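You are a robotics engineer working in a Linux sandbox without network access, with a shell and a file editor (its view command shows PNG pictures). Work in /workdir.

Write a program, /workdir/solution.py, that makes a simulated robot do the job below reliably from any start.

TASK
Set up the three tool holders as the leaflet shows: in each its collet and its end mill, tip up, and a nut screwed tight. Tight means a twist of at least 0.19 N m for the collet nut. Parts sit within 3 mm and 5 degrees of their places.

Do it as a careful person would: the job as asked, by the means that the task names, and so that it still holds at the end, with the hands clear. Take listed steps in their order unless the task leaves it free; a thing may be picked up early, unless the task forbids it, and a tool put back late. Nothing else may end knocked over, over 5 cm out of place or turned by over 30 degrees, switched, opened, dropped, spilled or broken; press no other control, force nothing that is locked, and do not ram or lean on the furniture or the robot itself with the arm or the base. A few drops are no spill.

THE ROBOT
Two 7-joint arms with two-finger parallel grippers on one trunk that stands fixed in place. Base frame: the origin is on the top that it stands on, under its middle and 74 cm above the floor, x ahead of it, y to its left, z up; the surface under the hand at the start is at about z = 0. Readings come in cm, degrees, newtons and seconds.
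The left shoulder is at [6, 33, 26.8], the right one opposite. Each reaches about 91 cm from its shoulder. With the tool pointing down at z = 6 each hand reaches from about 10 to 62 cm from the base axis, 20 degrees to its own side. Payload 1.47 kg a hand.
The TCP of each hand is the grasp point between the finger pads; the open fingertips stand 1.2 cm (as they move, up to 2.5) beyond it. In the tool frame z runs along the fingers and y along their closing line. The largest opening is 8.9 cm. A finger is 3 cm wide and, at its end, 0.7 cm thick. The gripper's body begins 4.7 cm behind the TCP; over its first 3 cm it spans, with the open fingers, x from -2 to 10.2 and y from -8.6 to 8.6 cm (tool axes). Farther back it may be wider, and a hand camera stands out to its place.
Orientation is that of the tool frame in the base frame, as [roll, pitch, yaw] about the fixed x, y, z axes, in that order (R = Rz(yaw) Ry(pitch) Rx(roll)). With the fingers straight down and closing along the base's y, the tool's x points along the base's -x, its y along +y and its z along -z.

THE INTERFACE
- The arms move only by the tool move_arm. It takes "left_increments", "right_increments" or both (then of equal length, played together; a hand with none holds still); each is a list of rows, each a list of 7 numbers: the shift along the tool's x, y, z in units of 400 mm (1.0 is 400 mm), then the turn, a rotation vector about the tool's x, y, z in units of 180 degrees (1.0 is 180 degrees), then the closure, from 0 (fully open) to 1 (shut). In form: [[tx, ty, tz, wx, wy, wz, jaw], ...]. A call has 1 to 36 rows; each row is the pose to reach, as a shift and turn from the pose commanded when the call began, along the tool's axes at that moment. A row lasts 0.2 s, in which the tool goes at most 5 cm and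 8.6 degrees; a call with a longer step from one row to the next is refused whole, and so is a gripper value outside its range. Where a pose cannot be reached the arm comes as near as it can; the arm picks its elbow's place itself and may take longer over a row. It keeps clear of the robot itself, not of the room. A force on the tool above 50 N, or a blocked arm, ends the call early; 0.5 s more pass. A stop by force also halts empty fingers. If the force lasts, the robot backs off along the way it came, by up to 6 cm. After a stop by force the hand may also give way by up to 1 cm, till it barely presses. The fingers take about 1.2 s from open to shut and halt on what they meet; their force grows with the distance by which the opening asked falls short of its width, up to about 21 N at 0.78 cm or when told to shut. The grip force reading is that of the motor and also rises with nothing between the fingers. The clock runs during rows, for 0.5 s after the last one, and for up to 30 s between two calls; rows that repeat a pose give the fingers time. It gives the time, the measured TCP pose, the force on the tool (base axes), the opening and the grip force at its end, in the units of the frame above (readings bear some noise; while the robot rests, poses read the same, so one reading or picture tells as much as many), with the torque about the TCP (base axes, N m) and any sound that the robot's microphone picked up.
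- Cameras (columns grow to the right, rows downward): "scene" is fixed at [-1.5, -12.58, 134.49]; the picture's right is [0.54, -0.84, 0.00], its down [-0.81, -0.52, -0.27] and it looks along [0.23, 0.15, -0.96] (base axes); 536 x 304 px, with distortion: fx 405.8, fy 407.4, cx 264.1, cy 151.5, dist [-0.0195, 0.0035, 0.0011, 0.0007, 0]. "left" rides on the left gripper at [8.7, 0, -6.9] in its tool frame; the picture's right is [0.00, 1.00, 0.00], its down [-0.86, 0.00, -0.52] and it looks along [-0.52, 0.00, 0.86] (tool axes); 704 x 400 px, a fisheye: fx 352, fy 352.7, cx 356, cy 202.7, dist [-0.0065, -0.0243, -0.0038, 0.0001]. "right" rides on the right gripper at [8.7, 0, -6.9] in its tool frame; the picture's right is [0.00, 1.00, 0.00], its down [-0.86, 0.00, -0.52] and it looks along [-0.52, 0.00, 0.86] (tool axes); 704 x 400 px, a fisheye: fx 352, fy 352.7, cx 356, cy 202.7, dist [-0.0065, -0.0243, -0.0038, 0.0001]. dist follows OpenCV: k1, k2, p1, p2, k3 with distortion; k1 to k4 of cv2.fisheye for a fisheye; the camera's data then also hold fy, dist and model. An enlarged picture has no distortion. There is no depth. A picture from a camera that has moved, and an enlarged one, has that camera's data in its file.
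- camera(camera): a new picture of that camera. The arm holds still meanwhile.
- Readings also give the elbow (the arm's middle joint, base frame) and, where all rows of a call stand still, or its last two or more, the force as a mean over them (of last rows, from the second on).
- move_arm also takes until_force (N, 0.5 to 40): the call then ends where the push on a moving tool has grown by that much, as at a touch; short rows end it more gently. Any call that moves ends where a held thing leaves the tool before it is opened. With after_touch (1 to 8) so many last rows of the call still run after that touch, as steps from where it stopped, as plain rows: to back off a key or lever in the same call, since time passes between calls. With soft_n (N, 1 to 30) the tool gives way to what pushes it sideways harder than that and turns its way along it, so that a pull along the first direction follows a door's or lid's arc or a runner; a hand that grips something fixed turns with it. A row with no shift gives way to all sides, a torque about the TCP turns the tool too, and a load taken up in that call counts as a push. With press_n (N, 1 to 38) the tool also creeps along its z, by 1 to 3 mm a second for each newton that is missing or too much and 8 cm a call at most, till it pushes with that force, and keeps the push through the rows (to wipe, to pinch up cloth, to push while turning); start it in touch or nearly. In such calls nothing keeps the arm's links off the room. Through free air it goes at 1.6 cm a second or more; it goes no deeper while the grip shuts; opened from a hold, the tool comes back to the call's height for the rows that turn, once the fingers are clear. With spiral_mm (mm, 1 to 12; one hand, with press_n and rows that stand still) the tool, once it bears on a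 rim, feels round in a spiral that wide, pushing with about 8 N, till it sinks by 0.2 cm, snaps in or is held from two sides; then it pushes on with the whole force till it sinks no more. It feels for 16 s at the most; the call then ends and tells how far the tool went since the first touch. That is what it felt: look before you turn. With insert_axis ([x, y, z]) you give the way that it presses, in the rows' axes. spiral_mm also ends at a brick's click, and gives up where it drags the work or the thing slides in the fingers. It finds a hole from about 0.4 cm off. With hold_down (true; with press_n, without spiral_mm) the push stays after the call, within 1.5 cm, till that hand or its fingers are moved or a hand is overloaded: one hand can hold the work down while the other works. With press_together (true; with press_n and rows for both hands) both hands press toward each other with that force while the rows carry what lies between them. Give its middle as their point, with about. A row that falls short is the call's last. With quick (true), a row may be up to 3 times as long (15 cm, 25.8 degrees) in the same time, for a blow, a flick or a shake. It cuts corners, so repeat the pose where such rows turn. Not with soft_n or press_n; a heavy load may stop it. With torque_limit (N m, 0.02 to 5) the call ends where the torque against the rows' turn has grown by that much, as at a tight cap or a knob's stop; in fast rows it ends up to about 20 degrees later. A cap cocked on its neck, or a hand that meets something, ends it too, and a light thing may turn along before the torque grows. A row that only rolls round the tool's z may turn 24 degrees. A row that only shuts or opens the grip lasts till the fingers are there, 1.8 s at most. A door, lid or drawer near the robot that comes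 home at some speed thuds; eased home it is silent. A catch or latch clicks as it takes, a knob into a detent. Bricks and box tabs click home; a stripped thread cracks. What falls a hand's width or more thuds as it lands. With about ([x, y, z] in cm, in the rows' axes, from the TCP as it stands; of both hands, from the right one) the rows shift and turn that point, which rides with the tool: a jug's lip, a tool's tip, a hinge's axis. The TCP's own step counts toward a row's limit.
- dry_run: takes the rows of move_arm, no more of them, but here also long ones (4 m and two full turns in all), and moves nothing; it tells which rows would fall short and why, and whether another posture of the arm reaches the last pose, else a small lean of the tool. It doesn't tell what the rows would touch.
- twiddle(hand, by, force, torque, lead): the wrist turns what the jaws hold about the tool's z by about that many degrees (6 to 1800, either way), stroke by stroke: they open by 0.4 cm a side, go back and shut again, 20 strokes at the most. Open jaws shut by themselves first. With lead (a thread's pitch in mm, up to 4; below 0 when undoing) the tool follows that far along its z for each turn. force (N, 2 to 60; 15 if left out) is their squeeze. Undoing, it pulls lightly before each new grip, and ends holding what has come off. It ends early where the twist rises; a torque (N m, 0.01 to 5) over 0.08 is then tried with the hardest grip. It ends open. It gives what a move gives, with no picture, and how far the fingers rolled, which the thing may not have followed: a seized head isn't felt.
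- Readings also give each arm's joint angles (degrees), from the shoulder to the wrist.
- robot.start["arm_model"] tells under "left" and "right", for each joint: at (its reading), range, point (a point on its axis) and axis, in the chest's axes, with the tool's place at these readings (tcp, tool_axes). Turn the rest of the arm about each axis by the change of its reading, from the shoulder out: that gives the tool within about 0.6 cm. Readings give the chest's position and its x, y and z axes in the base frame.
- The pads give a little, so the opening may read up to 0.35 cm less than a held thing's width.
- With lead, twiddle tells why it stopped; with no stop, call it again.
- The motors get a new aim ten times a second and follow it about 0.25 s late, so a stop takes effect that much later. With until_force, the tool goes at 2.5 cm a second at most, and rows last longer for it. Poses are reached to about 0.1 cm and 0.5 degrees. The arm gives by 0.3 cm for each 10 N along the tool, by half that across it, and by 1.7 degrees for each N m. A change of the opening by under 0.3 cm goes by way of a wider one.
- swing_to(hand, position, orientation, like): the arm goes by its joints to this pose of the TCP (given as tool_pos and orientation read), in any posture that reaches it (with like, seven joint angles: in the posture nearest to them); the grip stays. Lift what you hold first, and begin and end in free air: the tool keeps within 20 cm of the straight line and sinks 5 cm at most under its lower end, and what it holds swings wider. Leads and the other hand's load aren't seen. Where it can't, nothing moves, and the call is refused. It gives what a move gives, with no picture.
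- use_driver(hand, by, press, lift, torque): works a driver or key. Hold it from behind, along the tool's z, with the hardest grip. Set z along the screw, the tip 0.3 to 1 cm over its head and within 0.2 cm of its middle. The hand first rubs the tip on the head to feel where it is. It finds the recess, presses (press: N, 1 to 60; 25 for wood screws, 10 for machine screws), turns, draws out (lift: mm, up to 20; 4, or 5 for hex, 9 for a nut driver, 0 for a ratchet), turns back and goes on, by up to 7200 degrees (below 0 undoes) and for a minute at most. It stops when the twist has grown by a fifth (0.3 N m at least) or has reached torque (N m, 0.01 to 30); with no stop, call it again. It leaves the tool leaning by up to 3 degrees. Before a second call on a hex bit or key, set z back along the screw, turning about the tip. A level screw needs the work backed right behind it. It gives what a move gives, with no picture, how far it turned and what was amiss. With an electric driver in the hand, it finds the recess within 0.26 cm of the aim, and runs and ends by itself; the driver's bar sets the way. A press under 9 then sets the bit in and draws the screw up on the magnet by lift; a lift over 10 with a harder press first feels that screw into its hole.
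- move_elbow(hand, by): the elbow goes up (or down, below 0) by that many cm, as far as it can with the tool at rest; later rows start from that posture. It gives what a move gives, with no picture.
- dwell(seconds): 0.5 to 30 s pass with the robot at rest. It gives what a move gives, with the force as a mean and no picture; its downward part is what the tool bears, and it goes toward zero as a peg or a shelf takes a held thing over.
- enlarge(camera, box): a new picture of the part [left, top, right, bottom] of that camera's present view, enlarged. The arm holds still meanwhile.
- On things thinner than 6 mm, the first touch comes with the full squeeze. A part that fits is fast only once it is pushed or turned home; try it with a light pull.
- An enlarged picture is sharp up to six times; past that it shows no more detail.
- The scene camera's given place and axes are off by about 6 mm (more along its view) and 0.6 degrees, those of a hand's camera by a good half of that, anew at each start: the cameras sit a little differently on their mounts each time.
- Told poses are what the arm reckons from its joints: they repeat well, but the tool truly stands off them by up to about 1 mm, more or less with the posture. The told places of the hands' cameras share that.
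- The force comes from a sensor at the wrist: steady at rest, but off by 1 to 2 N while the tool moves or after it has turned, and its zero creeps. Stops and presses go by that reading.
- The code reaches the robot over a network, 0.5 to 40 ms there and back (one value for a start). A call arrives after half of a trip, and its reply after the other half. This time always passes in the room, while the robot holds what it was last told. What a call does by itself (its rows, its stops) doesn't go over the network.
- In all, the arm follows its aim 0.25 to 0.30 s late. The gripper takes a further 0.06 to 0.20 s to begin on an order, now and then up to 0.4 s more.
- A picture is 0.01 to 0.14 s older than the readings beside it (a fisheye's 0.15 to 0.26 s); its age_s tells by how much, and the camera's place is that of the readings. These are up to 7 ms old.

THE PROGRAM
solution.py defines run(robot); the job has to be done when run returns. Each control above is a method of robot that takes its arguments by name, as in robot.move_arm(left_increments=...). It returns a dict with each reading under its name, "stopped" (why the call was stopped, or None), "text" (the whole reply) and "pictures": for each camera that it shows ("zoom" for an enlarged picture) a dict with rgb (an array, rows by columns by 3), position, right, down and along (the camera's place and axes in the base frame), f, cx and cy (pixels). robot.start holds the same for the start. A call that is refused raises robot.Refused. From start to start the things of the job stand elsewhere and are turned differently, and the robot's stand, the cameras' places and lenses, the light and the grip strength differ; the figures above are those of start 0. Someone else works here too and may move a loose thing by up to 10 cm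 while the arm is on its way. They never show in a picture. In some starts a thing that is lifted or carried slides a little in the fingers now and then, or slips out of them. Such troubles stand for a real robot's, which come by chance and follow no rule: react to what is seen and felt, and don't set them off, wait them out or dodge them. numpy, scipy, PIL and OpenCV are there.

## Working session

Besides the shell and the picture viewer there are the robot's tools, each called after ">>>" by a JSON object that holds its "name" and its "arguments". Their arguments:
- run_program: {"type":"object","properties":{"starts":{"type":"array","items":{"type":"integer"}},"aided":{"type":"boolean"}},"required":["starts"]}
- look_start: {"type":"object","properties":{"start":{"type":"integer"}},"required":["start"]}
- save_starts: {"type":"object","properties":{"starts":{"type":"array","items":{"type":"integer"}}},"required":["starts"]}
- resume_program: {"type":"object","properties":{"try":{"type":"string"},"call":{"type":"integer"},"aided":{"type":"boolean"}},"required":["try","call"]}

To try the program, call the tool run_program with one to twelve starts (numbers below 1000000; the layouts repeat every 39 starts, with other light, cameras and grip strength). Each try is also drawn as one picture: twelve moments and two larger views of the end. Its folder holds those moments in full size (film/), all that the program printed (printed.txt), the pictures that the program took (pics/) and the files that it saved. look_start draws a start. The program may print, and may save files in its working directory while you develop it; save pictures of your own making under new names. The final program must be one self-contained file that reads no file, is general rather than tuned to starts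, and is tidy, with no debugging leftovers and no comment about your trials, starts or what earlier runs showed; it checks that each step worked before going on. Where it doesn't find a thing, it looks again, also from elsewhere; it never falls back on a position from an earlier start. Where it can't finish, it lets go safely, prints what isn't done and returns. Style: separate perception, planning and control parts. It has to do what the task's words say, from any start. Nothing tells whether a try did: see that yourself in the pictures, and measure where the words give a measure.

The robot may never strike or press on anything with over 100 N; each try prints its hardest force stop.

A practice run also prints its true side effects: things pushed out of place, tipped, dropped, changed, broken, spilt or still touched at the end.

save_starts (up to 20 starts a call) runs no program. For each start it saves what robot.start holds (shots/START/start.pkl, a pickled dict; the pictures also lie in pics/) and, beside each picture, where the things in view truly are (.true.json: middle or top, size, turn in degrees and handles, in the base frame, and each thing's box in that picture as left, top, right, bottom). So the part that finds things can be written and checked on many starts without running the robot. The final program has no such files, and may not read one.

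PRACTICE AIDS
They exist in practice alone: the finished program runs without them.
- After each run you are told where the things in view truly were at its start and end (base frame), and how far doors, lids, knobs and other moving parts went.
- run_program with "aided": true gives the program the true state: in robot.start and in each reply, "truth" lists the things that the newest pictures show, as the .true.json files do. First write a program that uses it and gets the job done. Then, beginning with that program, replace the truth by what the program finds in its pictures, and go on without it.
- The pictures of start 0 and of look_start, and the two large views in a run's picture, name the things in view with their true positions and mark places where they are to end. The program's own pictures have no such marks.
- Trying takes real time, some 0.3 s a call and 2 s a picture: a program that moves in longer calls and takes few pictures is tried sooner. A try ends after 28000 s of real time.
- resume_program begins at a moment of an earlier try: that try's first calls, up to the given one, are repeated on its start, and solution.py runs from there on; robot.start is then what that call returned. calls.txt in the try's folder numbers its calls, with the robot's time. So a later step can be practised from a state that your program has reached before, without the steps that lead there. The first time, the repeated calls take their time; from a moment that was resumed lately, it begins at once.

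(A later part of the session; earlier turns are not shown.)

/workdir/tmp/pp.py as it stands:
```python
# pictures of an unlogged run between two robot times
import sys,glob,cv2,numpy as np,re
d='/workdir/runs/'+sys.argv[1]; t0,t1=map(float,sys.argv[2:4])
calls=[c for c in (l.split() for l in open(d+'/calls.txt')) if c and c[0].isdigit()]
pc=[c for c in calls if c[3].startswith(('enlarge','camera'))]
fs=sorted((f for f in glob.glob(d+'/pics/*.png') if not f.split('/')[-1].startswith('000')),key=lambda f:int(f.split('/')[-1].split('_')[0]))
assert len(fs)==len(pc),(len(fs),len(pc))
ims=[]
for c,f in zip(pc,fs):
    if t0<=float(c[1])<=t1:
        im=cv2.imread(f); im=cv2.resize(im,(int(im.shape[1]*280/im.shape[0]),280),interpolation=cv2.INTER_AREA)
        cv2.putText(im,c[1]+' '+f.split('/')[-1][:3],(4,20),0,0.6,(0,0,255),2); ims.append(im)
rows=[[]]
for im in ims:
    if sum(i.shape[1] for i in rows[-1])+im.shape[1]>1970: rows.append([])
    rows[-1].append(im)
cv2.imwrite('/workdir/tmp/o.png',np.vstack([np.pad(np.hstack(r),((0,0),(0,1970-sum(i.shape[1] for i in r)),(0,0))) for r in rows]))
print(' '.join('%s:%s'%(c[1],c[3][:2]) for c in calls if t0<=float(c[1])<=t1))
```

```bash
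cd /workdir; cat src/d_parts.py
```

```text
# ======================================================================================
# Perception: parts and holders
# ======================================================================================

SURE_MATCH, FAIR_MATCH = 0.62, 0.42


@dataclass(frozen=True, eq=False)
class Part:
    """A part as it was seen. Match tells how well its edges fitted (1 is everywhere, 0 is chance)."""
    kind: Kind
    pose: Pose
    match: float
    in_socket: bool = False

    @property
    def shape(self):
        return FULL_SOCKETS[self.kind.size] if self.in_socket else self.kind.shape

    @property
    def middle(self):
        return self.pose.at(self.kind.shape.height / 2)


def reversed_pose(part):
    """The pose of a part that lies in the same place the other way round."""
    return Pose.along(part.pose.at(part.kind.shape.height), -part.pose.axis)


def match(views, shape, pose, in_front=()):
    return float(search_shifts(views, shape, pose, np.zeros((1, 3)), 0.0, in_front)[0])


def in_sight(view, shape, pose, in_front=()):
    """The share of a body's edges that neither the fingers nor anything in front hides."""
    points = pose.apply(shape.edges(pose.inverse().apply(view.camera.p), 0.3)[0])
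    return view.shows(points, in_front).sum() / max(len(points), 1)


def best_shift(views, shape, pose, shifts, blur_cm, in_front=()):
    """The best of the shifted poses, and its score."""
    scores = search_shifts(views, shape, pose, shifts, blur_cm, in_front)
    return pose.shifted(shifts[scores.argmax()]), float(scores.max())


def refine(views, shape, pose, leeway, in_front=(), reach_cm=0.12, axes=np.eye(3)):
    """The pose that fits the edges best. Leeway: cm along the three axes, then degrees about the body's x and y."""
    def placed(x):
        turned = pose.R @ turn([x[3], x[4], 0])
        return Pose(pose.at(shape.height / 2) + axes @ x[:3] - turned[:, 2] * shape.height / 2, turned)

    reaches = np.geomspace(max(4.0, reach_cm * views[-1].scale(pose.p)), 2, 6)
    return placed(fit_edges(lambda x: [(view, view.camera, shape, placed(x)) for view in views],
                            np.r_[leeway[:3], np.radians(leeway[3:])], reaches, in_front))


def locate(views, shape, guess, reach, tilt_leeway, in_front, height_leeway=0.3):
    """Finds a body within reach of where it is expected. Returns its pose and its match."""
    step = max(0.06, reach / 14)
    shifts = np.concatenate([level_shifts(reach, step) + k * UP * min(reach / 3, height_leeway) for k in (-1, 0, 1)])
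    pose, _ = best_shift(views, shape, guess, shifts, step / 2, in_front)
    pose = refine(views, shape, pose, (0.3, 0.3, height_leeway, tilt_leeway, tilt_leeway), in_front, 1.5 * step)
    return pose, match(views, shape, pose, in_front)


def slid(kind, held, x):
    """A held part after it has slid (along its axis, across it, toward a pad) and turned between the pads (about
    their closing line, against it).
    """
    closing, pads = np.array([0.0, 1.0, 0.0]), (fingertip(2 * kind.shape.radius) - 1.0) * UP
    across = np.cross(closing, held.axis)
    shift = x[0] * held.axis + x[1] * across + x[2] * closing
    return Pose(pads, turn(x[3] * closing + x[4] * across)) * held.shifted(shift - pads)


def locate_held(view, kind, expected):
    """Finds a part between the fingers, where it may have slid or turned. Returns its tool-frame pose and match.

    An end mill is too thin to show its distance, and its sides match even where it has slid along them.
    """
    tool, shape, thin = view.tool, kind.shape, kind.sort == "end mill"

    def guess(tilt, reach):
        pose = tool * slid(kind, expected, [0, 0, 0, math.radians(tilt), 0])
        shifts = np.arange(-2 * reach, reach, 0.06)[:, None] * pose.axis if thin \
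            else level_shifts(reach, 0.07)[:, [0, 2, 1]] @ tool.R.T
        return best_shift([view], shape, pose, shifts, 0.04)

    def polished(held):
        leeway = 0.3, 0.005 if thin else 0.15, 0.05, math.radians(2.0), math.radians(0.5)
        x = fit_edges(lambda x: [(view, view.camera, shape, tool * slid(kind, held, x))], leeway, (5, 4, 3, 3, 2, 2))
        return slid(kind, held, x)

    best, best_match = expected, -1.0
    for reach, tilts in ((2.0 if thin else 0.2, [0]), (2.0, range(-24, 25, 2 if thin else 4))):
        for pose, _ in sorted((guess(tilt, reach) for tilt in tilts), key=lambda entry: -entry[1])[:3]:
            held = polished(tool.inverse() * pose)
            if match([view], shape, tool * held) > best_match + 0.03:
                best, best_match = held, match([view], shape, tool * held)
        if best_match > SURE_MATCH + 0.15 * thin:
            break
    return best, best_match


def settled(views, shape, pose, floor, in_front):
    """The pose fitted once more, flat on the floor, if the body seems to stand or lie so."""
    lowest, lies = pose.p[2] + shape.span(pose.axis)[0], abs(pose.tilt - 90) < 5
    floor = 0.0 if floor == BOARD_TOP and lowest < floor / 2 and not lies else floor
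    if not -1.5 < lowest - floor < (0.6 if lies else 0.35) or not (lies or abs(pose.axis[2]) > 0.999):
        return pose
    axis = unit(pose.axis * ([1, 1, 0] if lies else UP))
    flat = refine(views, shape, resting(views[0], shape, axis, pose.at(shape.height / 2), floor),
                  (0.2, 0.2, 0.02, 5.0 if lies else 0.1, 0.1), in_front)
    allowance = 0.08 + max(0.0, floor - lowest) / 2   # nothing can sink into the floor
    return flat if match(views, shape, flat, in_front) > match(views, shape, pose, in_front) - allowance else pose


def locate_loose(view, part, reach, floor, in_front):
    """Finds a part again within reach of where it was."""
    tilt_leeway = 0.3 if part.in_socket else 2 if part.kind.sort == "end mill" else 6
    pose, _ = locate([view], part.shape, part.pose, reach, tilt_leeway, in_front)
    pose = settled([view], part.shape, pose, floor, in_front)
    return replace(part, pose=pose, match=match([view], part.shape, pose, in_front))


def shines_through(view, shape, pose, behind, in_front):
    """How plainly the edges of the bodies behind show where this body would cover them: 1 as elsewhere, 0 not."""
    eye, covered, elsewhere = pose.inverse().apply(view.camera.p), [], []
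    for body, at in behind:
        others = [other for other in [*behind, *in_front] if other[0] is not body]
        local, pixels, normals = edge_samples(view, view.camera, body, at, 0.04, others)
        if len(local):
            strength = on_edges(view, pixels, normals, 1.0)
            hidden = shape.hides((pose.inverse() * at).apply(local), eye)
            covered.extend(strength[hidden])
            elsewhere.extend(strength[~hidden])
    return np.mean(covered) / max(np.mean(elsewhere), 0.2) if covered and elsewhere else 1.0


def has_mill(view, size, foot, behind):
    """Whether the end mill of this size stands at this foot pose, in front of the bodies behind."""
    return shines_through(view, MILLS[size].shape, foot, behind, []) < 0.45


def fills_socket(view, mill):
    return has_mill(view, mill.kind.size, mill.pose, [(SOCKETS[mill.kind.size], mill.pose)])


def locate_fitted(view, kind, stack, in_front):
    """The part of this kind as it sits in or on a holder's stack; None if it is not there."""
    holder, half = stack[0][1], kind.shape.height / 2
    if kind.sort == "end mill":
        foot = holder.shifted(kind.seat * UP)
        return Part(kind, foot, 1.0) if has_mill(view, kind.size, foot, stack) else None
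    best, best_evidence, in_front = None, 0.33, [*stack, *in_front]
    for axes, lowest, aside in (([UP], kind.seat, 0.0), (leaning(10, 8) + leaning(22, 10), kind.mouth - 0.7, 0.5),
                                (leaning(40, 12) + leaning(65, 16) + leaning(90, 18) + [-UP], kind.mouth - 1.2, 1.6)):
        step = 0.035 + aside / 14
        shifts = (np.arange(-0.35, 0.36, step)[:, None, None] * UP + level_shifts(aside, 1.5 * step)).reshape(-1, 3)
        poses = [Pose.along(holder.at(height + half) - half * axis, axis)
                 for axis in axes for height in np.arange(lowest, kind.mouth + 1.5, 0.7)]
        guesses = [best_shift([view], kind.shape, pose, shifts, step / 2, in_front) for pose in poses]
        for pose, _ in sorted(guesses, key=lambda guess: -guess[1])[:6]:
            slack = 0.02 + min(aside, 1.0) / 3
            pose = refine([view], kind.shape, pose, (slack, slack, 0.2, 75 * slack, 75 * slack), in_front)
            part = Part(kind, pose, match([view], kind.shape, pose, in_front))
            evidence = part.match - 0.5 * shines_through(view, kind.shape, pose, stack, [])
            if evidence > best_evidence:
                best, best_evidence = part, evidence
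        if best_evidence > 0.48:
            break
    return best


def is_seated(part, holder):
    return part.pose.p[2] - holder.p[2] < rest_height(part.kind) + 0.22 and part.pose.tilt < 4


def holder_size(view, holder, in_front):
    """How badly the ring round a holder fits the colour of each size."""
    ring = holder.apply(circle(3.48, 0.02, 120))
    return size_misfit(view, ring[view.shows(ring, [(HOLDER, holder), *in_front])])


def fit_mount(views, rough):
    """The error of a camera's mounting and the true pose of a holder, from views of it with the hand turned."""
    seen = np.array([view.camera.inverse().apply([pose.p, pose.at(6)]) for view, pose in zip(views, rough)])
    leeway = np.array([0.3] * 3 + [0.006] * 3 + [5.0, 5.0, 0.05])
    start = np.r_[np.zeros(6), rough[0].p[:2], BLOCK_TOP]

    def misfit(x):
        placed = np.array([view.told.nudged(x[:6]).apply(points) for view, points in zip(views, seen)])
        return np.r_[(placed - [x[6:], x[6:] + 6 * UP]).ravel() / 0.02, (x - start) / leeway]

    def layout(change):
        x = first + change
        return [(view, view.told.nudged(x[:6]), HOLDER, Pose(x[6:])) for view in views]

    first = least_squares(misfit, start).x
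    x = first + fit_edges(layout, leeway, (8, 5, 3, 2, 2))
    return x[:6], Pose(x[6:])


def size_misfit(view, points):
    """How far the tint at these points is from the colour of each size."""
    tint = view.tint(points)
    return {size: float(np.linalg.norm(tint - SIZE_TINTS[size])) for size in SIZES}


def girdle(view, pose, height, in_front):
    """Points round a collet at this height, and which of them face the camera."""
    points = pose.apply(circle(1.51, height, 90))
    facing = (unit(view.camera.p - points) * unit(points - pose.at(height))).sum(1) > 0.2
    return points, facing & view.shows(points, in_front)


def which_collet(views, pose, in_front):
    """Tells a collet's size by its bore and by the colour of its band."""
    worth = {size: match(views, COLLETS[size].shape, pose, in_front) for size in SIZES}
    for view in views:
        band, seen = girdle(view, pose, COLLET_BAND, in_front)
        if seen.sum() > 8:
            for size, misfit in size_misfit(view, band[seen]).items():
                worth[size] -= 0.3 * misfit / len(views)
    return COLLETS[max(worth, key=worth.get)]


def band_contrast(views, part, in_front):
    """How much a collet's band differs from the steel below it; next to 0 if the part is the other way round."""
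    contrasts = [0.0]
    for view in views if part.kind.sort == "collet" else ():
        (band, seen), (steel, also_seen) = (girdle(view, part.pose, COLLET_BAND - by, in_front) for by in (0, 0.52))
        if (seen & also_seen).sum() > 5:
            step = np.subtract(*(np.log(view.colours(view.project(points[seen & also_seen])) + 10)
                                 for points in (band, steel)))
            contrasts.append(np.median(np.linalg.norm(step - 0.7 * step.mean(1, keepdims=True), axis=1)))
    return float(max(contrasts))


def right_way_up(view, part, floor, in_front):
    """The part as it is or, if that plainly fits better, turned end over end."""
    if part.in_socket:
        return part
    other = locate_loose(view, replace(part, pose=reversed_pose(part)), 0.3, floor, in_front)
    worth = [way.match + band_contrast([view], way, in_front) for way in (part, other)]
    return other if worth[1] > worth[0] + 0.15 else part


def leaning(degrees, count):
    return list(circle(math.sin(math.radians(degrees)), math.cos(math.radians(degrees)), count))


def resting(view, shape, axis, spot, floor):
    """The pose of a body that rests on the floor with this axis, its middle in line with the spot."""
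    below, _ = shape.span(axis)
    middle = view.in_line_with(spot, floor - below + axis[2] * shape.height / 2)
    return Pose.along(middle - axis * shape.height / 2, axis)


def outline(view, shape, pose):
    """The corners of the body's outline in the picture."""
    points = np.concatenate([circle(r, z, 24) for r, z in shape.section])
    return cv2.convexHull(view.project(pose.apply(points)).astype(np.float32))[:, 0]


@dataclass(frozen=True)
class Glimpse:
    """A close view of a spot, with the wide view from the same place and the pixels that are strange in that."""
    close: View
    wide: View
    strange: np.ndarray

    def stands_out(self, shape, pose, shifts):
        """For each shift, how much more of the outline's inside than of its surround is strange."""
        wide, corners = self.wide, outline(self.wide, shape, pose)
        ring = np.r_[corners, corners[:1]]
        length = np.r_[0, np.cumsum(np.linalg.norm(np.diff(ring, axis=0), axis=1))]
        ring = np.stack([np.interp(np.linspace(0, length[-1], 28, endpoint=False), length, v) for v in ring.T], 1)
        outward = unit(np.roll(ring, -1, 0) - np.roll(ring, 1, 0))[:, ::-1] * [1, -1] * wide.scale(pose.p)
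        outward *= np.sign((outward * (ring - ring.mean(0))).sum())
        middle = pose.at(shape.height / 2)
        moves = (wide.project(middle + shifts) - wide.project(middle))[:, None]
        inside, outside = (wide.colours(ring + k * outward + moves, self.strange).mean(1)
                           for k in (-0.4 * min(1, shape.radius), 0.5))
        return inside - outside

    def evidence(self, part, in_front):
        """How much speaks for the part being there; 1 is ample."""
        shape, pose = part.shape, part.pose
        weight = min(1.0, in_sight(self.close, shape, pose, in_front) / 0.7)
        contrast = self.stands_out(shape, pose, np.zeros((1, 3)))[0]
        return weight * match([self.close], shape, pose, in_front) + 0.5 * contrast


STANDING = [[UP, -UP], leaning(15, 8)]
ANY_WAY = STANDING + [leaning(90, 24) + leaning(32, 10) + leaning(50, 14) + leaning(163, 8),
                      leaning(72, 22) + leaning(108, 22) + leaning(126, 14)]


def recognise(glimpses, spot, floor, kinds, tiers, in_front):
    """The part of one of the kinds that best explains the glimpses of a spot, and the evidence for it.

    Tiers are the lists of axes to try, one after the other.
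    """
    def polished(kind, pose):
        pose = refine(views, kind.shape, pose, (0.5, 0.5, 0.4, 12, 12), in_front, 0.25 * len(views))
        kind = which_collet(views, pose, in_front) if kind.sort == "collet" else kind
        pose = refine(views, kind.shape, pose, (0.3, 0.3, 0.4, 6, 6), in_front)
        pose = settled(views, kind.shape, pose, floor, in_front)
        part = Part(kind, pose, match(views, kind.shape, pose, in_front))
        each = [glimpse.evidence(part, in_front) for glimpse in glimpses]
        return part, (min(each) + np.mean(each)) / 2

    views, found = [glimpse.close for glimpse in glimpses], []
    unlike = list({kind.size * (kind.sort != "collet") + kind.sort: kind for kind in kinds}.values())
    for axes in tiers:
        guesses = []
        for kind, axis in itertools.product(kinds if len(axes) == 2 else unlike, axes):
            shifts = level_shifts(max(1.8 + 0.6 * len(views), 0.4 * kind.shape.height), 0.13 * len(views) ** 0.5)
            pose = resting(views[0], kind.shape, axis, spot, floor)
            worth = search_shifts(views, kind.shape, pose, shifts, 0.07 * len(views), in_front) \
                + 0.5 * np.mean([glimpse.stands_out(kind.shape, pose, shifts) for glimpse in glimpses], axis=0)
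            guesses.append((worth.max(), kind, pose.shifted(shifts[worth.argmax()])))
        found += [polished(kind, pose) for _, kind, pose in sorted(guesses, key=lambda guess: -guess[0])[:5]]
        best, evidence = max(found, key=lambda entry: entry[1])
        if evidence > 1.0:
            break
    return max((best, evidence), polished(best.kind, reversed_pose(best)),
               key=lambda entry: entry[1] + band_contrast(views, entry[0], in_front) + 0.06 * entry[0].pose.axis[2])
```

```bash
cd /workdir; cat src/i_crew.py
```

```text
# ======================================================================================
# Control: getting about, and looking for things
# ======================================================================================

class Crew:
    """Takes the two hands about the bench. One works while the other waits at its own side."""

    def __init__(self, robot):
        self.hands = [Hand(robot, side) for side in ("left", "right")]
        self.bench = Bench([hand.arm.shoulder * [1, 1, 0] for hand in self.hands])
        empty = Room([], Backdrop(), [])
        self.waiting = {hand: Pathfinder(hand.arm, empty, hand.bulk()).posture([stations(hand.arm)[0][-1]])
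                        for hand in self.hands}

    def other(self, hand):
        return self.hands[1 - self.hands.index(hand)]

    def nearest_first(self, point):
        return sorted(self.hands, key=lambda hand: np.linalg.norm(point - hand.arm.shoulder))

    def other_arm(self, hand):
        """The bulk of the other arm where it waits."""
        other = self.other(hand)
        return other.arm.bulk(self.waiting[other])

    def room(self, hand, *but):
        return Room(self.bench.solids(*but), self.bench.backdrop, self.other_arm(hand))

    def _swing(self, hand, goal):
        other = self.other(hand)
        room = Room(self.bench.solids(), self.bench.backdrop, other.arm.bulk(other.q))
        for _ in range(3):
            route = Pathfinder(hand.arm, room, hand.bulk()).route(hand.q, goal)
            why = next(filter(None, (hand.swing(q) for q in route)), None) if route else "no clear way is found"
            hand.check_hold()
            if why is None:
                return
            hand.slide(hand.pose.shifted(np.clip(32 - hand.pose.p[2], 0, 5) * UP), until_force=GENTLE)
        raise Trouble(f"the {hand.side} hand does not get there: {why}")

    def send_aside(self, hand):
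        if np.abs(hand.q - self.waiting[hand]).max() > 0.2:
            self._swing(hand, self.waiting[hand])

    def travel(self, hand, q):
        self.send_aside(self.other(hand))
        self._swing(hand, q)

    def go(self, hand, poses):
        """Takes the hand to the first of the poses that suits it. Returns whether it got there."""
        q = Pathfinder(hand.arm, self.room(hand), hand.bulk()).posture(poses)
        if q is None:
            return False
        try:
            self.travel(hand, q)
        except Trouble:
            return False
        return True


class Scout:
    """Keeps the knowledge of the bench up to date with the hands' cameras."""

    def __init__(self, crew):
        self.crew, self.bench = crew, crew.bench
        self.refuted = []       # places where a part was believed to be and was not
        self.last_seen = None   # where the search for a lost part begins

    def survey(self):
        """Looks over the whole bench and finds the block, the holders and the boards anew."""
        bench, wides = self.bench, []
        for rank in range(3):
            for hand in self.crew.hands[::-1]:
                wides += [hand.look() for pose in stations(hand.arm)[rank] if self.crew.go(hand, [pose])]
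            block = find_block(wides) if wides else None
            if block:
                bench.block, (bench.collet_board, bench.mill_board) = block, find_boards(wides)
                bench.place_sockets()
                bench.bare[:] = False
                for wide in wides:
                    bench.note_bare(wide)
                bench.find_backdrop()
                if self.find_holders():
                    return
        raise Trouble("the setting block with its holders is not found")

    def find_holders(self):
        """Measures the holders and tells their sizes by their rings. Returns whether all three were found."""
        bench = self.bench
        for hand in self.crew.hands:
            side = np.sign(hand.arm.shoulder[1])
            if not self.crew.go(hand, [gaze(bench.block.p[0], bench.block.p[1] - 5 * side, 90 * side)]):
                continue
            holders, misfits = [], []
            fitted = [body for size in bench.holders for body in bench.stack(size)[1:]]
            for site in bench.block.apply(HOLDER_SITES):
                view = hand.zoom(site + 3 * UP, 6.5)
                pose, score = locate([view], HOLDER, Pose(site), 1.6, 0.1, fitted)
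                if score > FAIR_MATCH * 0.7:
                    holders.append(Pose(view.in_line_with(pose.p, BLOCK_TOP)))
                    misfits.append(holder_size(view, pose, fitted))
            if len(holders) == 3:
                sizes = min(itertools.permutations(SIZES), key=lambda sizes: sum(m[s] for m, s in zip(misfits, sizes)))
                bench.holders = dict(zip(sizes, holders))
                bench.block = block_from_holders(holders, bench.block)
                return True
        return False

    def calibrate(self, hand):
        """Finds how a hand's camera sits on its mount, by looking at a holder with the hand turned three ways."""
        side = np.sign(hand.arm.shoulder[1])
        for size in sorted(SIZES, key=lambda size: np.linalg.norm(self.bench.holders[size].p - [30, 10 * side, 0])):
            holder, views, seen = self.bench.holders[size], [], []
            for yaw in side * np.array([150, 45, -60]):
                if self.crew.go(hand, [Pose(holder.at(15.0), pointing_down(yaw + by)) for by in (0, -20, 20)]):
                    view = hand.zoom(holder.at(3), 5.5)
                    pose, score = locate([view], HOLDER, holder, 1.4, 1.0, [])
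                    if score > FAIR_MATCH:
                        views.append(view)
                        seen.append(pose)
            if len(views) == 3:
                hand.mount_error, self.bench.holders[size] = fit_mount(views, seen)
                return
        raise Trouble(f"the {hand.side} camera cannot be calibrated")

    def review(self, hand, kinds):
        """Takes a wide picture and notes the parts of these kinds that plainly stand there. Returns the other spots."""
        bench, wide = self.bench, hand.look()
        bench.note_bare(wide)

        def is_near(point):
            return np.linalg.norm((point - wide.camera.p)[:2]) < 0.62 * (wide.camera.p - point)[2] + 3 \
                and wide.shows(point[None], [(BLOCK, bench.block)], 25)[0]

        for size, site in list(bench.sockets.items()):
            if MILLS[size] in kinds and not bench.loose(MILLS[size]) and is_near(site + 3 * UP):
                self.look_at_socket(hand, size, site)
        kinds, looked_at = [kind for kind in dict.fromkeys(kinds) if kind.sort != "end mill"], []
        while True:
            strange = bench.strange(wide)
            spots = [spot for spot in bench.spots(wide, strange) if is_near(spot.point)]
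            point = next((spot.point for spot in spots
                          if spot.sure > 0.3 and spot.margin > 1.3 and not is_among(spot.point, looked_at)), None)
            if point is None or not kinds or len(looked_at) > 6:
                return spots
            looked_at.append(point)
            self.identify([Glimpse(hand.zoom(point, 5.5), wide, strange)], point, kinds, STANDING, 0.9)

    def identify(self, glimpses, point, kinds, tiers, needed):
        bench = self.bench
        part, evidence = recognise(glimpses, point, bench.floor(point), kinds, tiers, bench.in_front())
        if evidence > needed + 0.2 * is_among(part.middle, self.refuted):
            bench.note(part)

    def scrutinise(self, point, kinds, needed):
        """Looks at a spot from two sides, for a part of one of the kinds that lies there in any way."""
        bench, glimpses, bearings = self.bench, [], []
        rim, in_front = point + circle(1.5, -1.0, 8), bench.in_front()

        def hidden(way):
            eye = gaze(*(point + way[0] * heading(way[1]))[:2], 0).apply(CAMERA_MOUNT.p)
            return sum(body.hides(at.inverse().apply(rim), at.inverse().apply(eye)).mean() for body, at in in_front)

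        ways = sorted(itertools.product((14, 7), range(0, 360, 45)), key=hidden)
        for hand, (aside, angle) in itertools.product(self.crew.nearest_first(point), ways):
            if all(heading(angle) @ heading(other) < 0.1 for other in bearings):
                x, y, _ = point + aside * heading(angle)
                if self.crew.go(hand, [gaze(x, y, angle + by) for by in (180, 135, 225, 90, 270)]):
                    wide = hand.look()
                    glimpses.append(Glimpse(hand.zoom(point, 6.5), wide, bench.strange(wide)))
                    bearings.append(angle)
            if len(glimpses) == 2:
                self.identify(glimpses, point, kinds, ANY_WAY, needed)
                return

    def look_at_socket(self, hand, size, site):
        bench, view = self.bench, hand.zoom(site + 3 * UP, 5.5)
        part = locate_loose(view, Part(MILLS[size], Pose(site), 0.0, True), 2.0, BOARD_TOP, bench.in_front())
        if part.match > FAIR_MATCH and fills_socket(view, part):
            bench.note(part)
        else:
            bench.out_of_socket.add(MILLS[size])

    def viewpoints(self, rank):
        """Hands, each with poses of which one will do: first over the place of the last trouble, then the stations."""
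        near = np.zeros(3) if self.last_seen is None else self.last_seen
        hands = self.crew.nearest_first(near)
        if rank == 0 and self.last_seen is not None:
            yield hands[0], [gaze(max(near[0], 12) + by, near[1], yaw) for by in (0, 6) for yaw in range(0, 360, 45)]
        for hand in hands:
            for pose in sorted(stations(hand.arm)[rank], key=lambda pose: np.linalg.norm(pose.p - near)):
                yield hand, [pose]

    def search(self, kinds, missing, ranks):
        """Goes from station to station, ever less choosy, till missing() names no more kinds.

        Parts of any of the kinds are noted on the way. Returns whether none is missing.
        """
        def may_be(kind, spot, rank):
            if kind.sort == "end mill":
                return rank > 0 or kind in self.bench.out_of_socket
            return spot.sure > 0.3

        for rank in ranks:
            (margin, needed), tried = ((3.0, 0.64), (1.3, 0.58), (-1.5, 0.52))[rank], []
            for hand, poses in self.viewpoints(rank):
                if not missing():
                    return True
                for spot in self.review(hand, kinds) if self.crew.go(hand, poses) else ():
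                    sought = [kind for kind in missing() if may_be(kind, spot, rank)]
                    if sought and spot.margin > margin and not is_among(spot.point, tried):
                        tried.append(spot.point)
                        self.scrutinise(spot.point, sought, needed)
        return not missing()

    def confirm(self, hand, part, reach):
        """Measures a part afresh from where the hand is, and notes it."""
        bench = self.bench
        bench.forget(part)
        view = hand.zoom(part.middle, max(part.shape.radius, part.shape.height / 2) + reach + 1.0)
        floor, in_front = bench.floor(part.middle), bench.in_front()
        seen = right_way_up(view, locate_loose(view, part, reach, floor, in_front), floor, in_front)
        needed = FAIR_MATCH * (0.75 if 45 < part.pose.tilt < 135 else 1.0)   # a lying part mirrors the bench
        if seen.match < needed or (seen.in_socket and not fills_socket(view, seen)):
            self.refuted.append(part.middle)
            raise Trouble("it is not seen where it was")
        if seen.kind.sort == "collet":
            seen = replace(seen, kind=which_collet([view], seen.pose, in_front))
        bench.note(seen)
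        if seen.kind is not part.kind:
            raise Trouble(f"what lies there is the {seen.kind.name}")
        if angle_between(seen.pose.axis, part.pose.axis) > 30:
            raise Trouble("it lies another way round")
        return seen

    def sight_fitted(self, hand, kind, size):
        """The part of this kind as it sits in or on the holder under the hand; None if it is not there."""
        expected = kind.shape, self.bench.holders[size].shifted(rest_height(kind) * UP)
        view, stack = self.sight_holder(hand, size, 0.4, [expected]), self.bench.stack(size)
        return locate_fitted(view, kind, stack[:1 + steps(size).index(kind)], self.bench.in_front(size))

    def examine(self, hand, kind, size):
        """Notes a part as fitted if it sits properly in the holder, or as loose if it is only perched on it."""
        part = self.sight_fitted(hand, kind, size)
        if part and is_seated(part, self.bench.holders[size]):
            self.bench.fitted[size].append(kind)
        elif part:
            self.bench.note(part)

    def inspect(self, kind):
        """Goes to see whether a part of this kind has come to rest in a holder that is waiting for one."""
        for size, holder in list(self.bench.holders.items()):
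            if steps(size)[len(self.bench.fitted[size]):][:1] == [kind]:
                poses = [Pose(holder.at(17.0), pointing_down(yaw)) for yaw in range(0, 360, 30)]
                for hand in self.crew.nearest_first(holder.p):
                    with suppress(Trouble):
                        if self.crew.go(hand, poses):
                            self.examine(hand, kind, size)
                            break

    def sight_holder(self, hand, size, reach, in_front=()):
        """Measures a holder afresh, past whatever the hand holds, and notes it. Returns the picture.

        A strongly tilted hand hides most of the holder; the last measurement then stands, or is only touched up.
        """
        bench = self.bench
        view = hand.zoom(bench.holders[size].at(4), 5.0 + reach)
        load = [(hand.kind.shape, view.tool * hand.held)] if hand.kind else []
        in_front = [*in_front, *load, *bench.in_front(size), *bench.stack(size)[1:]]
        guess = Pose(np.r_[bench.holders[size].p[:2], BLOCK_TOP])
        hidden = in_sight(view, HOLDER, guess) < 0.55
        pose, score = locate([view], HOLDER, guess, 0.25 if hidden else reach, 0.1, in_front, 0.03)
        if score > FAIR_MATCH:
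            bench.holders[size] = Pose(pose.p)
        elif not hidden:
            raise Displaced(f"the {size} holder is not where it was")
        return view
```

```bash
cd /workdir; cat src/j_job.py
```

```text
# ======================================================================================
# Control: the job
# ======================================================================================

class Job:
    """Follows the leaflet: all collets, then all end mills, then the nuts."""

    def __init__(self, robot):
        self.crew = Crew(robot)
        self.bench, self.scout = self.crew.bench, Scout(self.crew)
        self.tight = set()

    def run(self):
        self.scout.survey()
        for hand in self.crew.hands:
            self.scout.calibrate(hand)
        self.scout.search(self.wanted(), self.missing, [0])
        for step in range(3):
            turns = list(SIZES)
            for size in turns:
                try:
                    self.fit(steps(size)[step], size)
                    if steps(size)[step] is NUT:
                        self.tighten(size)
                except Stuck:
                    if turns.count(size) > 1 or turns[-1] == size:
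                        raise
                    turns.append(size)

    def wanted(self):
        """The kinds of the parts that are not yet fitted, one entry for each part."""
        return [kind for size in SIZES for kind in steps(size) if kind not in self.bench.fitted[size]]

    def missing(self):
        """The kinds of the wanted parts whose place is not known."""
        wanted = self.wanted()
        return [kind for kind in dict.fromkeys(wanted) if len(self.bench.loose(kind)) < wanted.count(kind)]

    def find(self, kind):
        """Looks for the parts of this kind whose place is not known: in the holders, then all over the bench."""
        def missing():
            return [other for other in self.missing() if other is kind]
        if missing():
            self.scout.inspect(kind)
        if not self.scout.search(self.wanted(), missing, [0, 1]):
            self.scout.survey()
            if not self.scout.search(self.wanted(), missing, [2, 0]) and not self.bench.loose(kind):
                raise Stuck(f"the {kind.name} is not found")

    def planner(self, hand, part, size, slanting=False):
        return MovePlanner(self.bench, hand.arm, self.crew.other_arm(hand), part, size, hand.shunned, slanting)

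    def plan(self, kind, size):
        """The best move for a part of this kind, or None.

        Where the hand cannot come straight down on it, a part beside it is taken away or the hand comes at a slant.
        """
        def planners(parts, slanting=False):
            return [self.planner(hand, part, size, slanting)
                    for part in parts for hand in self.crew.nearest_first(part.middle)]

        parts = sorted(self.bench.loose(kind), key=lambda part: part.pose.tilt - min(
            np.linalg.norm(part.middle - base) for base in self.bench.bases))
        beside = [other for other in self.bench.parts if other.kind.sort != "end mill"
                  and any(0 < np.linalg.norm(other.middle - part.middle) < 7 for part in parts)]
        return best_move(planners(parts)) or best_detour(planners(beside)) or best_move(planners(parts, slanting=True))

    def start_afresh(self):
        for hand in self.crew.hands:
            hand.shunned = []

    def fit(self, kind, size):
        """Gets a part into the holder of this size, whatever detours that takes."""
        self.start_afresh()
        dead_ends = 0
        for _ in range(16):
            if kind not in self.bench.fitted[size]:
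                self.find(kind)
            if kind in self.bench.fitted[size]:
                return
            move = self.plan(kind, size)
            if move:
                self.carry_out(move, size)
                continue
            dead_ends += 1
            if dead_ends > 2:
                raise Stuck(f"no way is found to take the {kind.name} to its holder")
            self.start_afresh()
            for part in self.bench.loose(kind):
                self.bench.forget(part)
        raise Stuck(f"the {kind.name} does not go into its holder")

    def carry_out(self, move, size):
        """Makes a move. If it goes wrong, the hand ends empty and up, and what lies round it is looked at."""
        hand, part, visit = next(hand for hand in self.crew.hands if hand.arm is move.arm), move.part, move.pick
        try:
            part = self.pick(hand, move)
            visit = move.put
            if move.place is None:
                self.insert(hand, size, move)
            else:
                self.set_down(hand, move.put, move.place, move.grip.opening, False)
        except Trouble as trouble:
            print(f"{part.kind.name}: {trouble}")
            self.scout.last_seen = (part.middle + hand.pose.p) / 2
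            hand.shunned += [] if isinstance(trouble, Slip) else [visit.work]
            self.put_back(hand, part, size, move.grip.opening)
            hand.let_go(max(hand.width, move.grip.opening))
            if np.linalg.norm(hand.pose.p - move.pick.work.p) < LOOK_HEIGHT + 2:
                self.back_out(hand, move.pick)
            self.rise(hand)
            self.scout.review(hand, self.wanted())
            if isinstance(trouble, Displaced):
                self.scout.survey()

    def put_back(self, hand, part, size, opening):
        """Puts down what the hand still holds: where it was, or on a free place."""
        for _ in range(4):
            if not hand.holds():
                return
            self.rise(hand)
            way = self.planner(hand, part, size).way_out(Grip(hand.held, opening, 0.0))
            if way is None:
                break
            visit, place = way
            try:
                self.set_down(hand, visit, place, opening, part.in_socket and place is part.pose)
            except Trouble as trouble:
                print(f"{part.kind.name}: {trouble}")
                hand.shunned.append(visit.work)
        if hand.holds():
            hand.slide(hand.pose.shifted(-hand.pose.p[2] * UP), step=0.4, until_force=GENTLE / 2)

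    def back_out(self, hand, visit):
        """Takes the hand back the way it came to a place of work. Returns why it stopped short, or None."""
        length = max(0.0, (hand.arm.pose(visit.q).p - hand.pose.p) @ visit.away)
        return hand.slide(hand.pose.shifted(length * visit.away), step=2.0)

    def rise(self, hand):
        """Takes the hand straight up till it and its load are above everything."""
        lowest = hand.pose.apply(hand.bulk())[:, 2].min()
        by = max(self.bench.stack_top(size) for size in SIZES) + 1.5 - lowest
        if by > 0.5:
            hand.slide(hand.pose.shifted(by * UP), step=2.5, **{"until_force": 2 * GENTLE} if hand.holds() else {})

    def pick(self, hand, move):
        """Takes a part up. Returns it as it last lay."""
        part, planned, grip, away = move.part, move.part.pose, move.grip, move.pick.away
        self.crew.travel(hand, move.pick.q)
        hand.set_opening(grip.opening)
        if not hand.faces(part.middle):
            hand.slide(move.pick.work.shifted(LOOK_HEIGHT * away), step=0.6, rest=3, until_force=GENTLE)
        part = self.scout.confirm(hand, part, 1.5)
        self.scout.review(hand, self.wanted())
        for height in (LOOK_HEIGHT, 0.0):
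            work = carried(move.pick.work, planned, part.pose)
            if self.crew.room(hand, part).clearance(*stacked([work]), hand_points(grip.opening))[0] < 0.1:
                raise Trouble("it lies otherwise than planned for")
            if height:
                why = hand.slide(work.shifted(height * away), step=2.0, rest=3)
                part = part if why else self.scout.confirm(hand, part, 0.5)
            else:
                along_pads = unit(away - work.R[:, 1] * (work.R[:, 1] @ away))
                why = hand.slide(work.shifted(4.5 * along_pads)) or hand.slide(work, step=0.6, until_force=GENTLE)
            if why:
                raise Trouble(f"the hand does not get down to it: {why}")
        hand.set_opening(0.0)
        self.bench.forget(part)
        hand.kind, hand.held = part.kind, centred(part.kind, work.inverse() * part.pose)
        if not hand.holds():
            raise Trouble(f"the fingers stand at {hand.width:.1f} cm")
        why = hand.slide(work.shifted(3.0 * away), step=0.6, until_force=2 * GENTLE) or self.back_out(hand, move.pick)
        hand.check_hold()
        if why:
            raise Trouble(f"it does not come up: {why}")
        return part

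    def sight_load(self, hand):
        """Measures how the part sits in the fingers."""
        kind = hand.kind
        if not is_endwise(hand.held):
            view = hand.zoom((hand.pose * hand.held).at(min(2.5, kind.shape.height / 2)), 4.2)
            held, score = locate_held(view, kind, hand.held)
            hand.held = held if score > FAIR_MATCH else hand.held
        hand.check_hold()

    def check_room(self, hand, foot, *but):
        """Makes sure that the gripper has room if the part, as it now sits in the fingers, is brought to this pose."""
        work = carried(hand.pose, hand.pose * hand.held, foot)
        if self.crew.room(hand, *but).clearance(*stacked([work]), HAND_BODY)[0] < 0:
            raise Trouble("it sits in the fingers otherwise than planned for")

    def bring(self, hand, foot, **how):
        """Moves the held part straight to this pose. Returns why it stopped short, or None."""
        why = hand.slide(carried(hand.pose, hand.pose * hand.held, foot), **how)
        hand.check_hold()
        return why

    def set_down(self, hand, visit, place, opening, in_socket):
        """Puts the held part down at a place on the bench."""
        kind = hand.kind
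        self.crew.travel(hand, visit.q)
        self.sight_load(hand)
        self.check_room(hand, place)
        why = self.bring(hand, place.shifted(3.5 * UP), step=0.8, rest=3, until_force=GENTLE)
        if not why:
            self.sight_load(hand)
            why = self.bring(hand, place.shifted(3.2 * UP)) \
                or self.bring(hand, place.shifted(-0.4 * UP), step=0.3, until_force=GENTLE / 2)
        pose = hand.pose * hand.held
        if pose.p[2] - place.p[2] > (2.0 if in_socket else 0.9):
            raise Trouble(f"it does not get down to the bench: {why}")
        self.bench.note(Part(kind, place if in_socket else pose, FAIR_MATCH, in_socket))
        hand.let_go(opening)
        self.rise(hand)

    def insert(self, hand, size, move):
        """Puts the held part into the holder of this size, lets go of it and checks that it sits."""
        kind, bench = hand.kind, self.bench
        self.crew.travel(hand, move.put.q)
        self.sight_load(hand)
        self.scout.sight_holder(hand, size, 1.2)
        self.check_room(hand, bench.holders[size].shifted(release_height(kind, hand.held) * UP), size)
        above_all = bench.stack_top(size) - BLOCK_TOP + 1.0
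        heights = [above_all, kind.mouth + 1.0] if kind is NUT else [above_all]
        for attempt in range(4):
            for height in heights[-1:] if attempt else heights:
                self.line_up(hand, size, height)
            if self.push_in(hand, size, feel=attempt > 0):
                break
            if hand.slide(hand.pose.shifted(0.6 * UP), step=0.3, until_force=GENTLE):
                break   # it resists a light pull, so it has caught after all
        else:
            raise Trouble("it is blocked at the holder's mouth")
        hand.let_go(move.grip.opening)
        lift = max(LOOK_HEIGHT, bench.stack_top(size) - hand.pose.p[2] + 3)
        hand.slide(hand.pose.shifted(lift * UP), step=1.5, rest=3)
        self.scout.examine(hand, kind, size)
        if kind not in bench.fitted[size]:
            raise Trouble("it is not seen to sit properly in the holder")
        self.rise(hand)

    def line_up(self, hand, size, height):
        """Brings the held part to this height over the holder, and centres it by sight."""
        why = self.bring(hand, self.bench.holders[size].shifted(height * UP), step=0.8, rest=3, until_force=GENTLE)
        if why:
            raise Trouble(f"it does not get to the holder: {why}")
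        self.sight_load(hand)
        self.scout.sight_holder(hand, size, 0.3)
        self.bring(hand, self.bench.holders[size].shifted(height * UP))

    def push_in(self, hand, size, feel):
        """Lowers the held part into the holder, if need be feeling for the way. Returns whether it got deep enough."""
        kind, holder = hand.kind, self.bench.holders[size]
        release = release_height(kind, hand.held)
        if release > kind.mouth - 0.45:
            raise Trouble("too little of it stands out of the fingers")

        def is_in():
            return (hand.pose * hand.held).p[2] - holder.p[2] < min(release + 0.45, kind.mouth - 0.15)

        beyond = 0.3 if release == rest_height(kind) else 0.0
        self.bring(hand, holder.shifted((release - beyond) * UP), step=0.3, until_force=GENTLE)
        if feel and not is_in():
            hand.feel_in()
            hand.check_hold()
        return is_in()

    def tighten(self, size):
        """Screws the nut on a holder down till it takes the torque."""
        self.start_afresh()
        grip = replace(min(side_grips(NUT, [0.75], 0, 0), key=lambda grip: grip.cost), opening=7.4)
        for _ in range(5):
            place, ways = self.bench.holders[size].shifted(NUT_ON_THREAD * UP), []
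            for hand in self.crew.hands:
                rise = LOOK_HEIGHT + 1, LOOK_HEIGHT + 2
                visit = plan_visit(hand.arm, self.crew.room(hand, size), NUT, grip, place, rise, hand.shunned)
                ways += [(visit, hand)] if visit else []
            if not ways:
                break
            visit, hand = min(ways, key=lambda way: way[0].cost + np.linalg.norm(way[1].pose.p - place.p) / 60)
            try:
                self.screw_down(hand, size, visit, grip)
                self.tight.add(size)
                self.rise(hand)
                return
            except Trouble as trouble:
                print(f"nut: {trouble}")
                hand.shunned.append(visit.work)
                hand.let_go(grip.opening)
                self.rise(hand)
                if isinstance(trouble, Displaced):
                    self.scout.survey()
        raise Stuck(f"the nut on the {size} holder does not come tight")

    def screw_down(self, hand, size, visit, grip):
        """Turns the nut by whole turns, following it down, and checks that it ends low and at the torque."""
        self.crew.travel(hand, visit.q)
        hand.set_opening(grip.opening)
        height, at_torque = self.nut_height(hand, size), False
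        for _ in range(6):
            place = self.bench.holders[size].shifted(max(height, NUT.seat + 0.1) * UP)
            work = carried(visit.work, visit.work * grip.held, place)
            why = hand.unwind(visit.q) or hand.slide(work.shifted(max(0.0, (hand.pose.p - work.p)[2]) * UP)) \
                or hand.slide(work, step=0.6, until_force=GENTLE)
            if why:
                raise Trouble(f"the hand does not get down to it: {why}")
            at_torque = hand.screw(360, TIGHT_TORQUE)
            if hand.stopped:
                break
            height -= THREAD_PITCH_MM / 10
        hand.set_opening(grip.opening)
        hand.slide(work.shifted((LOOK_HEIGHT + 1) * UP), step=1.5, rest=3)
        if not at_torque or self.nut_height(hand, size) > NUT.seat + 0.15:
            raise Trouble("it is not screwed home")

    def nut_height(self, hand, size):
        nut = self.scout.sight_fitted(hand, NUT, size)
        if nut is None:
            raise Trouble("it is not seen on the holder")
        return nut.pose.p[2] - self.bench.holders[size].p[2]

    def left_to_do(self):
        missing = [f"the {size} holder lacks its {kind.sort}"
                   for size in SIZES for kind in steps(size) if kind not in self.bench.fitted[size]]
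        return missing + [f"the nut of the {size} holder is not tight" for size in SIZES if size not in self.tight]

    def withdraw(self):
        for hand in self.crew.hands:
            try:
                self.crew.send_aside(hand)
            except Trouble as trouble:
                print(trouble)


def run(robot):
    job = Job(robot)
    try:
        job.run()
    except (Trouble, Stuck) as trouble:
        print(f"Giving up: {trouble}")
    job.withdraw()
    left = job.left_to_do()
    print("Not done: " + "; ".join(left) if left else "All three holders are set up and tight.")
```

```bash
cd /workdir; head -120 runs/035_start248/calls.txt | cut -c1-140; ls runs/035_start248/pics | wc -l
```

```text
1 1.3 s swing_to
2 3.8 s swing_to
3 7.0 s swing_to
4 9.2 s swing_to
5 10.3 s dwell
6 10.3 s camera
7 11.4 s swing_to
8 12.5 s dwell
9 12.6 s camera
10 14.0 s swing_to
11 15.1 s dwell
12 15.1 s camera
13 16.5 s swing_to
14 17.6 s dwell
15 17.6 s camera
16 20.1 s swing_to
17 21.2 s dwell
18 21.2 s camera
19 22.3 s swing_to
20 23.4 s dwell
21 23.4 s camera
22 24.7 s swing_to
23 25.8 s dwell
24 25.8 s camera
25 27.2 s swing_to
26 28.3 s dwell
27 28.3 s camera
28 36.7 s swing_to
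29 37.8 s dwell
30 37.8 s enlarge
31 38.0 s enlarge
32 38.1 s enlarge
33 40.8 s swing_to
34 41.9 s dwell
35 41.9 s enlarge
36 44.8 s swing_to
37 45.9 s dwell
38 45.9 s enlarge
39 51.4 s swing_to
40 52.5 s dwell
41 52.5 s enlarge
42 58.7 s swing_to
43 62.2 s swing_to
44 63.3 s dwell
45 63.3 s enlarge
46 66.2 s swing_to
47 67.3 s dwell
48 67.3 s enlarge
49 72.5 s swing_to
50 73.6 s dwell
51 73.6 s enlarge
52 78.0 s swing_to
53 79.1 s dwell
54 79.1 s camera
55 80.5 s swing_to
56 81.6 s dwell
57 81.6 s camera
58 81.7 s enlarge
59 81.9 s enlarge
60 83.5 s swing_to
61 84.6 s dwell
62 84.6 s camera
63 84.8 s enlarge
64 85.0 s enlarge
65 89.1 s swing_to
66 90.2 s dwell
67 90.2 s camera
68 90.2 s enlarge
69 91.8 s swing_to
70 92.9 s dwell
71 92.9 s camera
72 92.9 s enlarge
73 106.4 s swing_to
74 107.5 s dwell
75 107.5 s camera
76 110.3 s swing_to
77 111.4 s dwell
78 111.4 s camera
79 113.6 s swing_to
80 114.7 s dwell
81 114.7 s camera
82 115.0 s enlarge
83 116.0 s enlarge
84 117.1 s enlarge
85 118.9 s enlarge
86 121.3 s swing_to
87 122.4 s dwell
88 122.4 s camera
89 122.7 s enlarge
90 123.9 s enlarge
91 128.2 s swing_to
92 130.5 s move_arm
93 131.6 s dwell
94 131.6 s enlarge
95 131.8 s camera
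96 134.1 s move_arm
97 134.1 s enlarge
98 135.0 s move_arm
99 137.3 s move_arm
100 138.8 s move_arm
101 140.5 s move_arm
102 142.2 s move_arm
103 143.6 s swing_to
104 144.7 s dwell
105 144.7 s enlarge
106 144.8 s enlarge
107 146.9 s move_arm
108 146.9 s enlarge
109 147.1 s enlarge
110 147.9 s move_arm
111 150.4 s move_arm
112 151.5 s move_arm
113 153.7 s move_arm
114 153.7 s enlarge
115 154.9 s move_arm
116 154.9 s camera
117 181.4 s swing_to
118 182.5 s dwell
119 182.5 s enlarge
120 206.8 s swing_to
332
```

```bash
cd /workdir; python tmp/pp.py 035_start248 130 260
```

```text
130.5:mo 131.6:dw 131.6:en 131.8:ca 134.1:mo 134.1:en 135.0:mo 137.3:mo 138.8:mo 140.5:mo 142.2:mo 143.6:sw 144.7:dw 144.7:en 144.8:en 146.9:mo 146.9:en 147.1:en 147.9:mo 150.4:mo 151.5:mo 153.7:mo 153.7:en 154.9:mo 154.9:ca 181.4:sw 182.5:dw 182.5:en 206.8:sw 207.9:dw 207.9:en 236.4:sw 237.1:mo 238.2:dw 238.2:en 238.5:ca 240.9:mo 240.9:en 241.9:mo 243.4:mo 244.5:dw 244.5:ca 244.8:en 245.9:en 249.7:sw 250.4:mo 251.5:dw 251.5:en 251.8:ca 254.2:mo 254.2:en 255.2:mo 257.4:mo 258.8:mo
```

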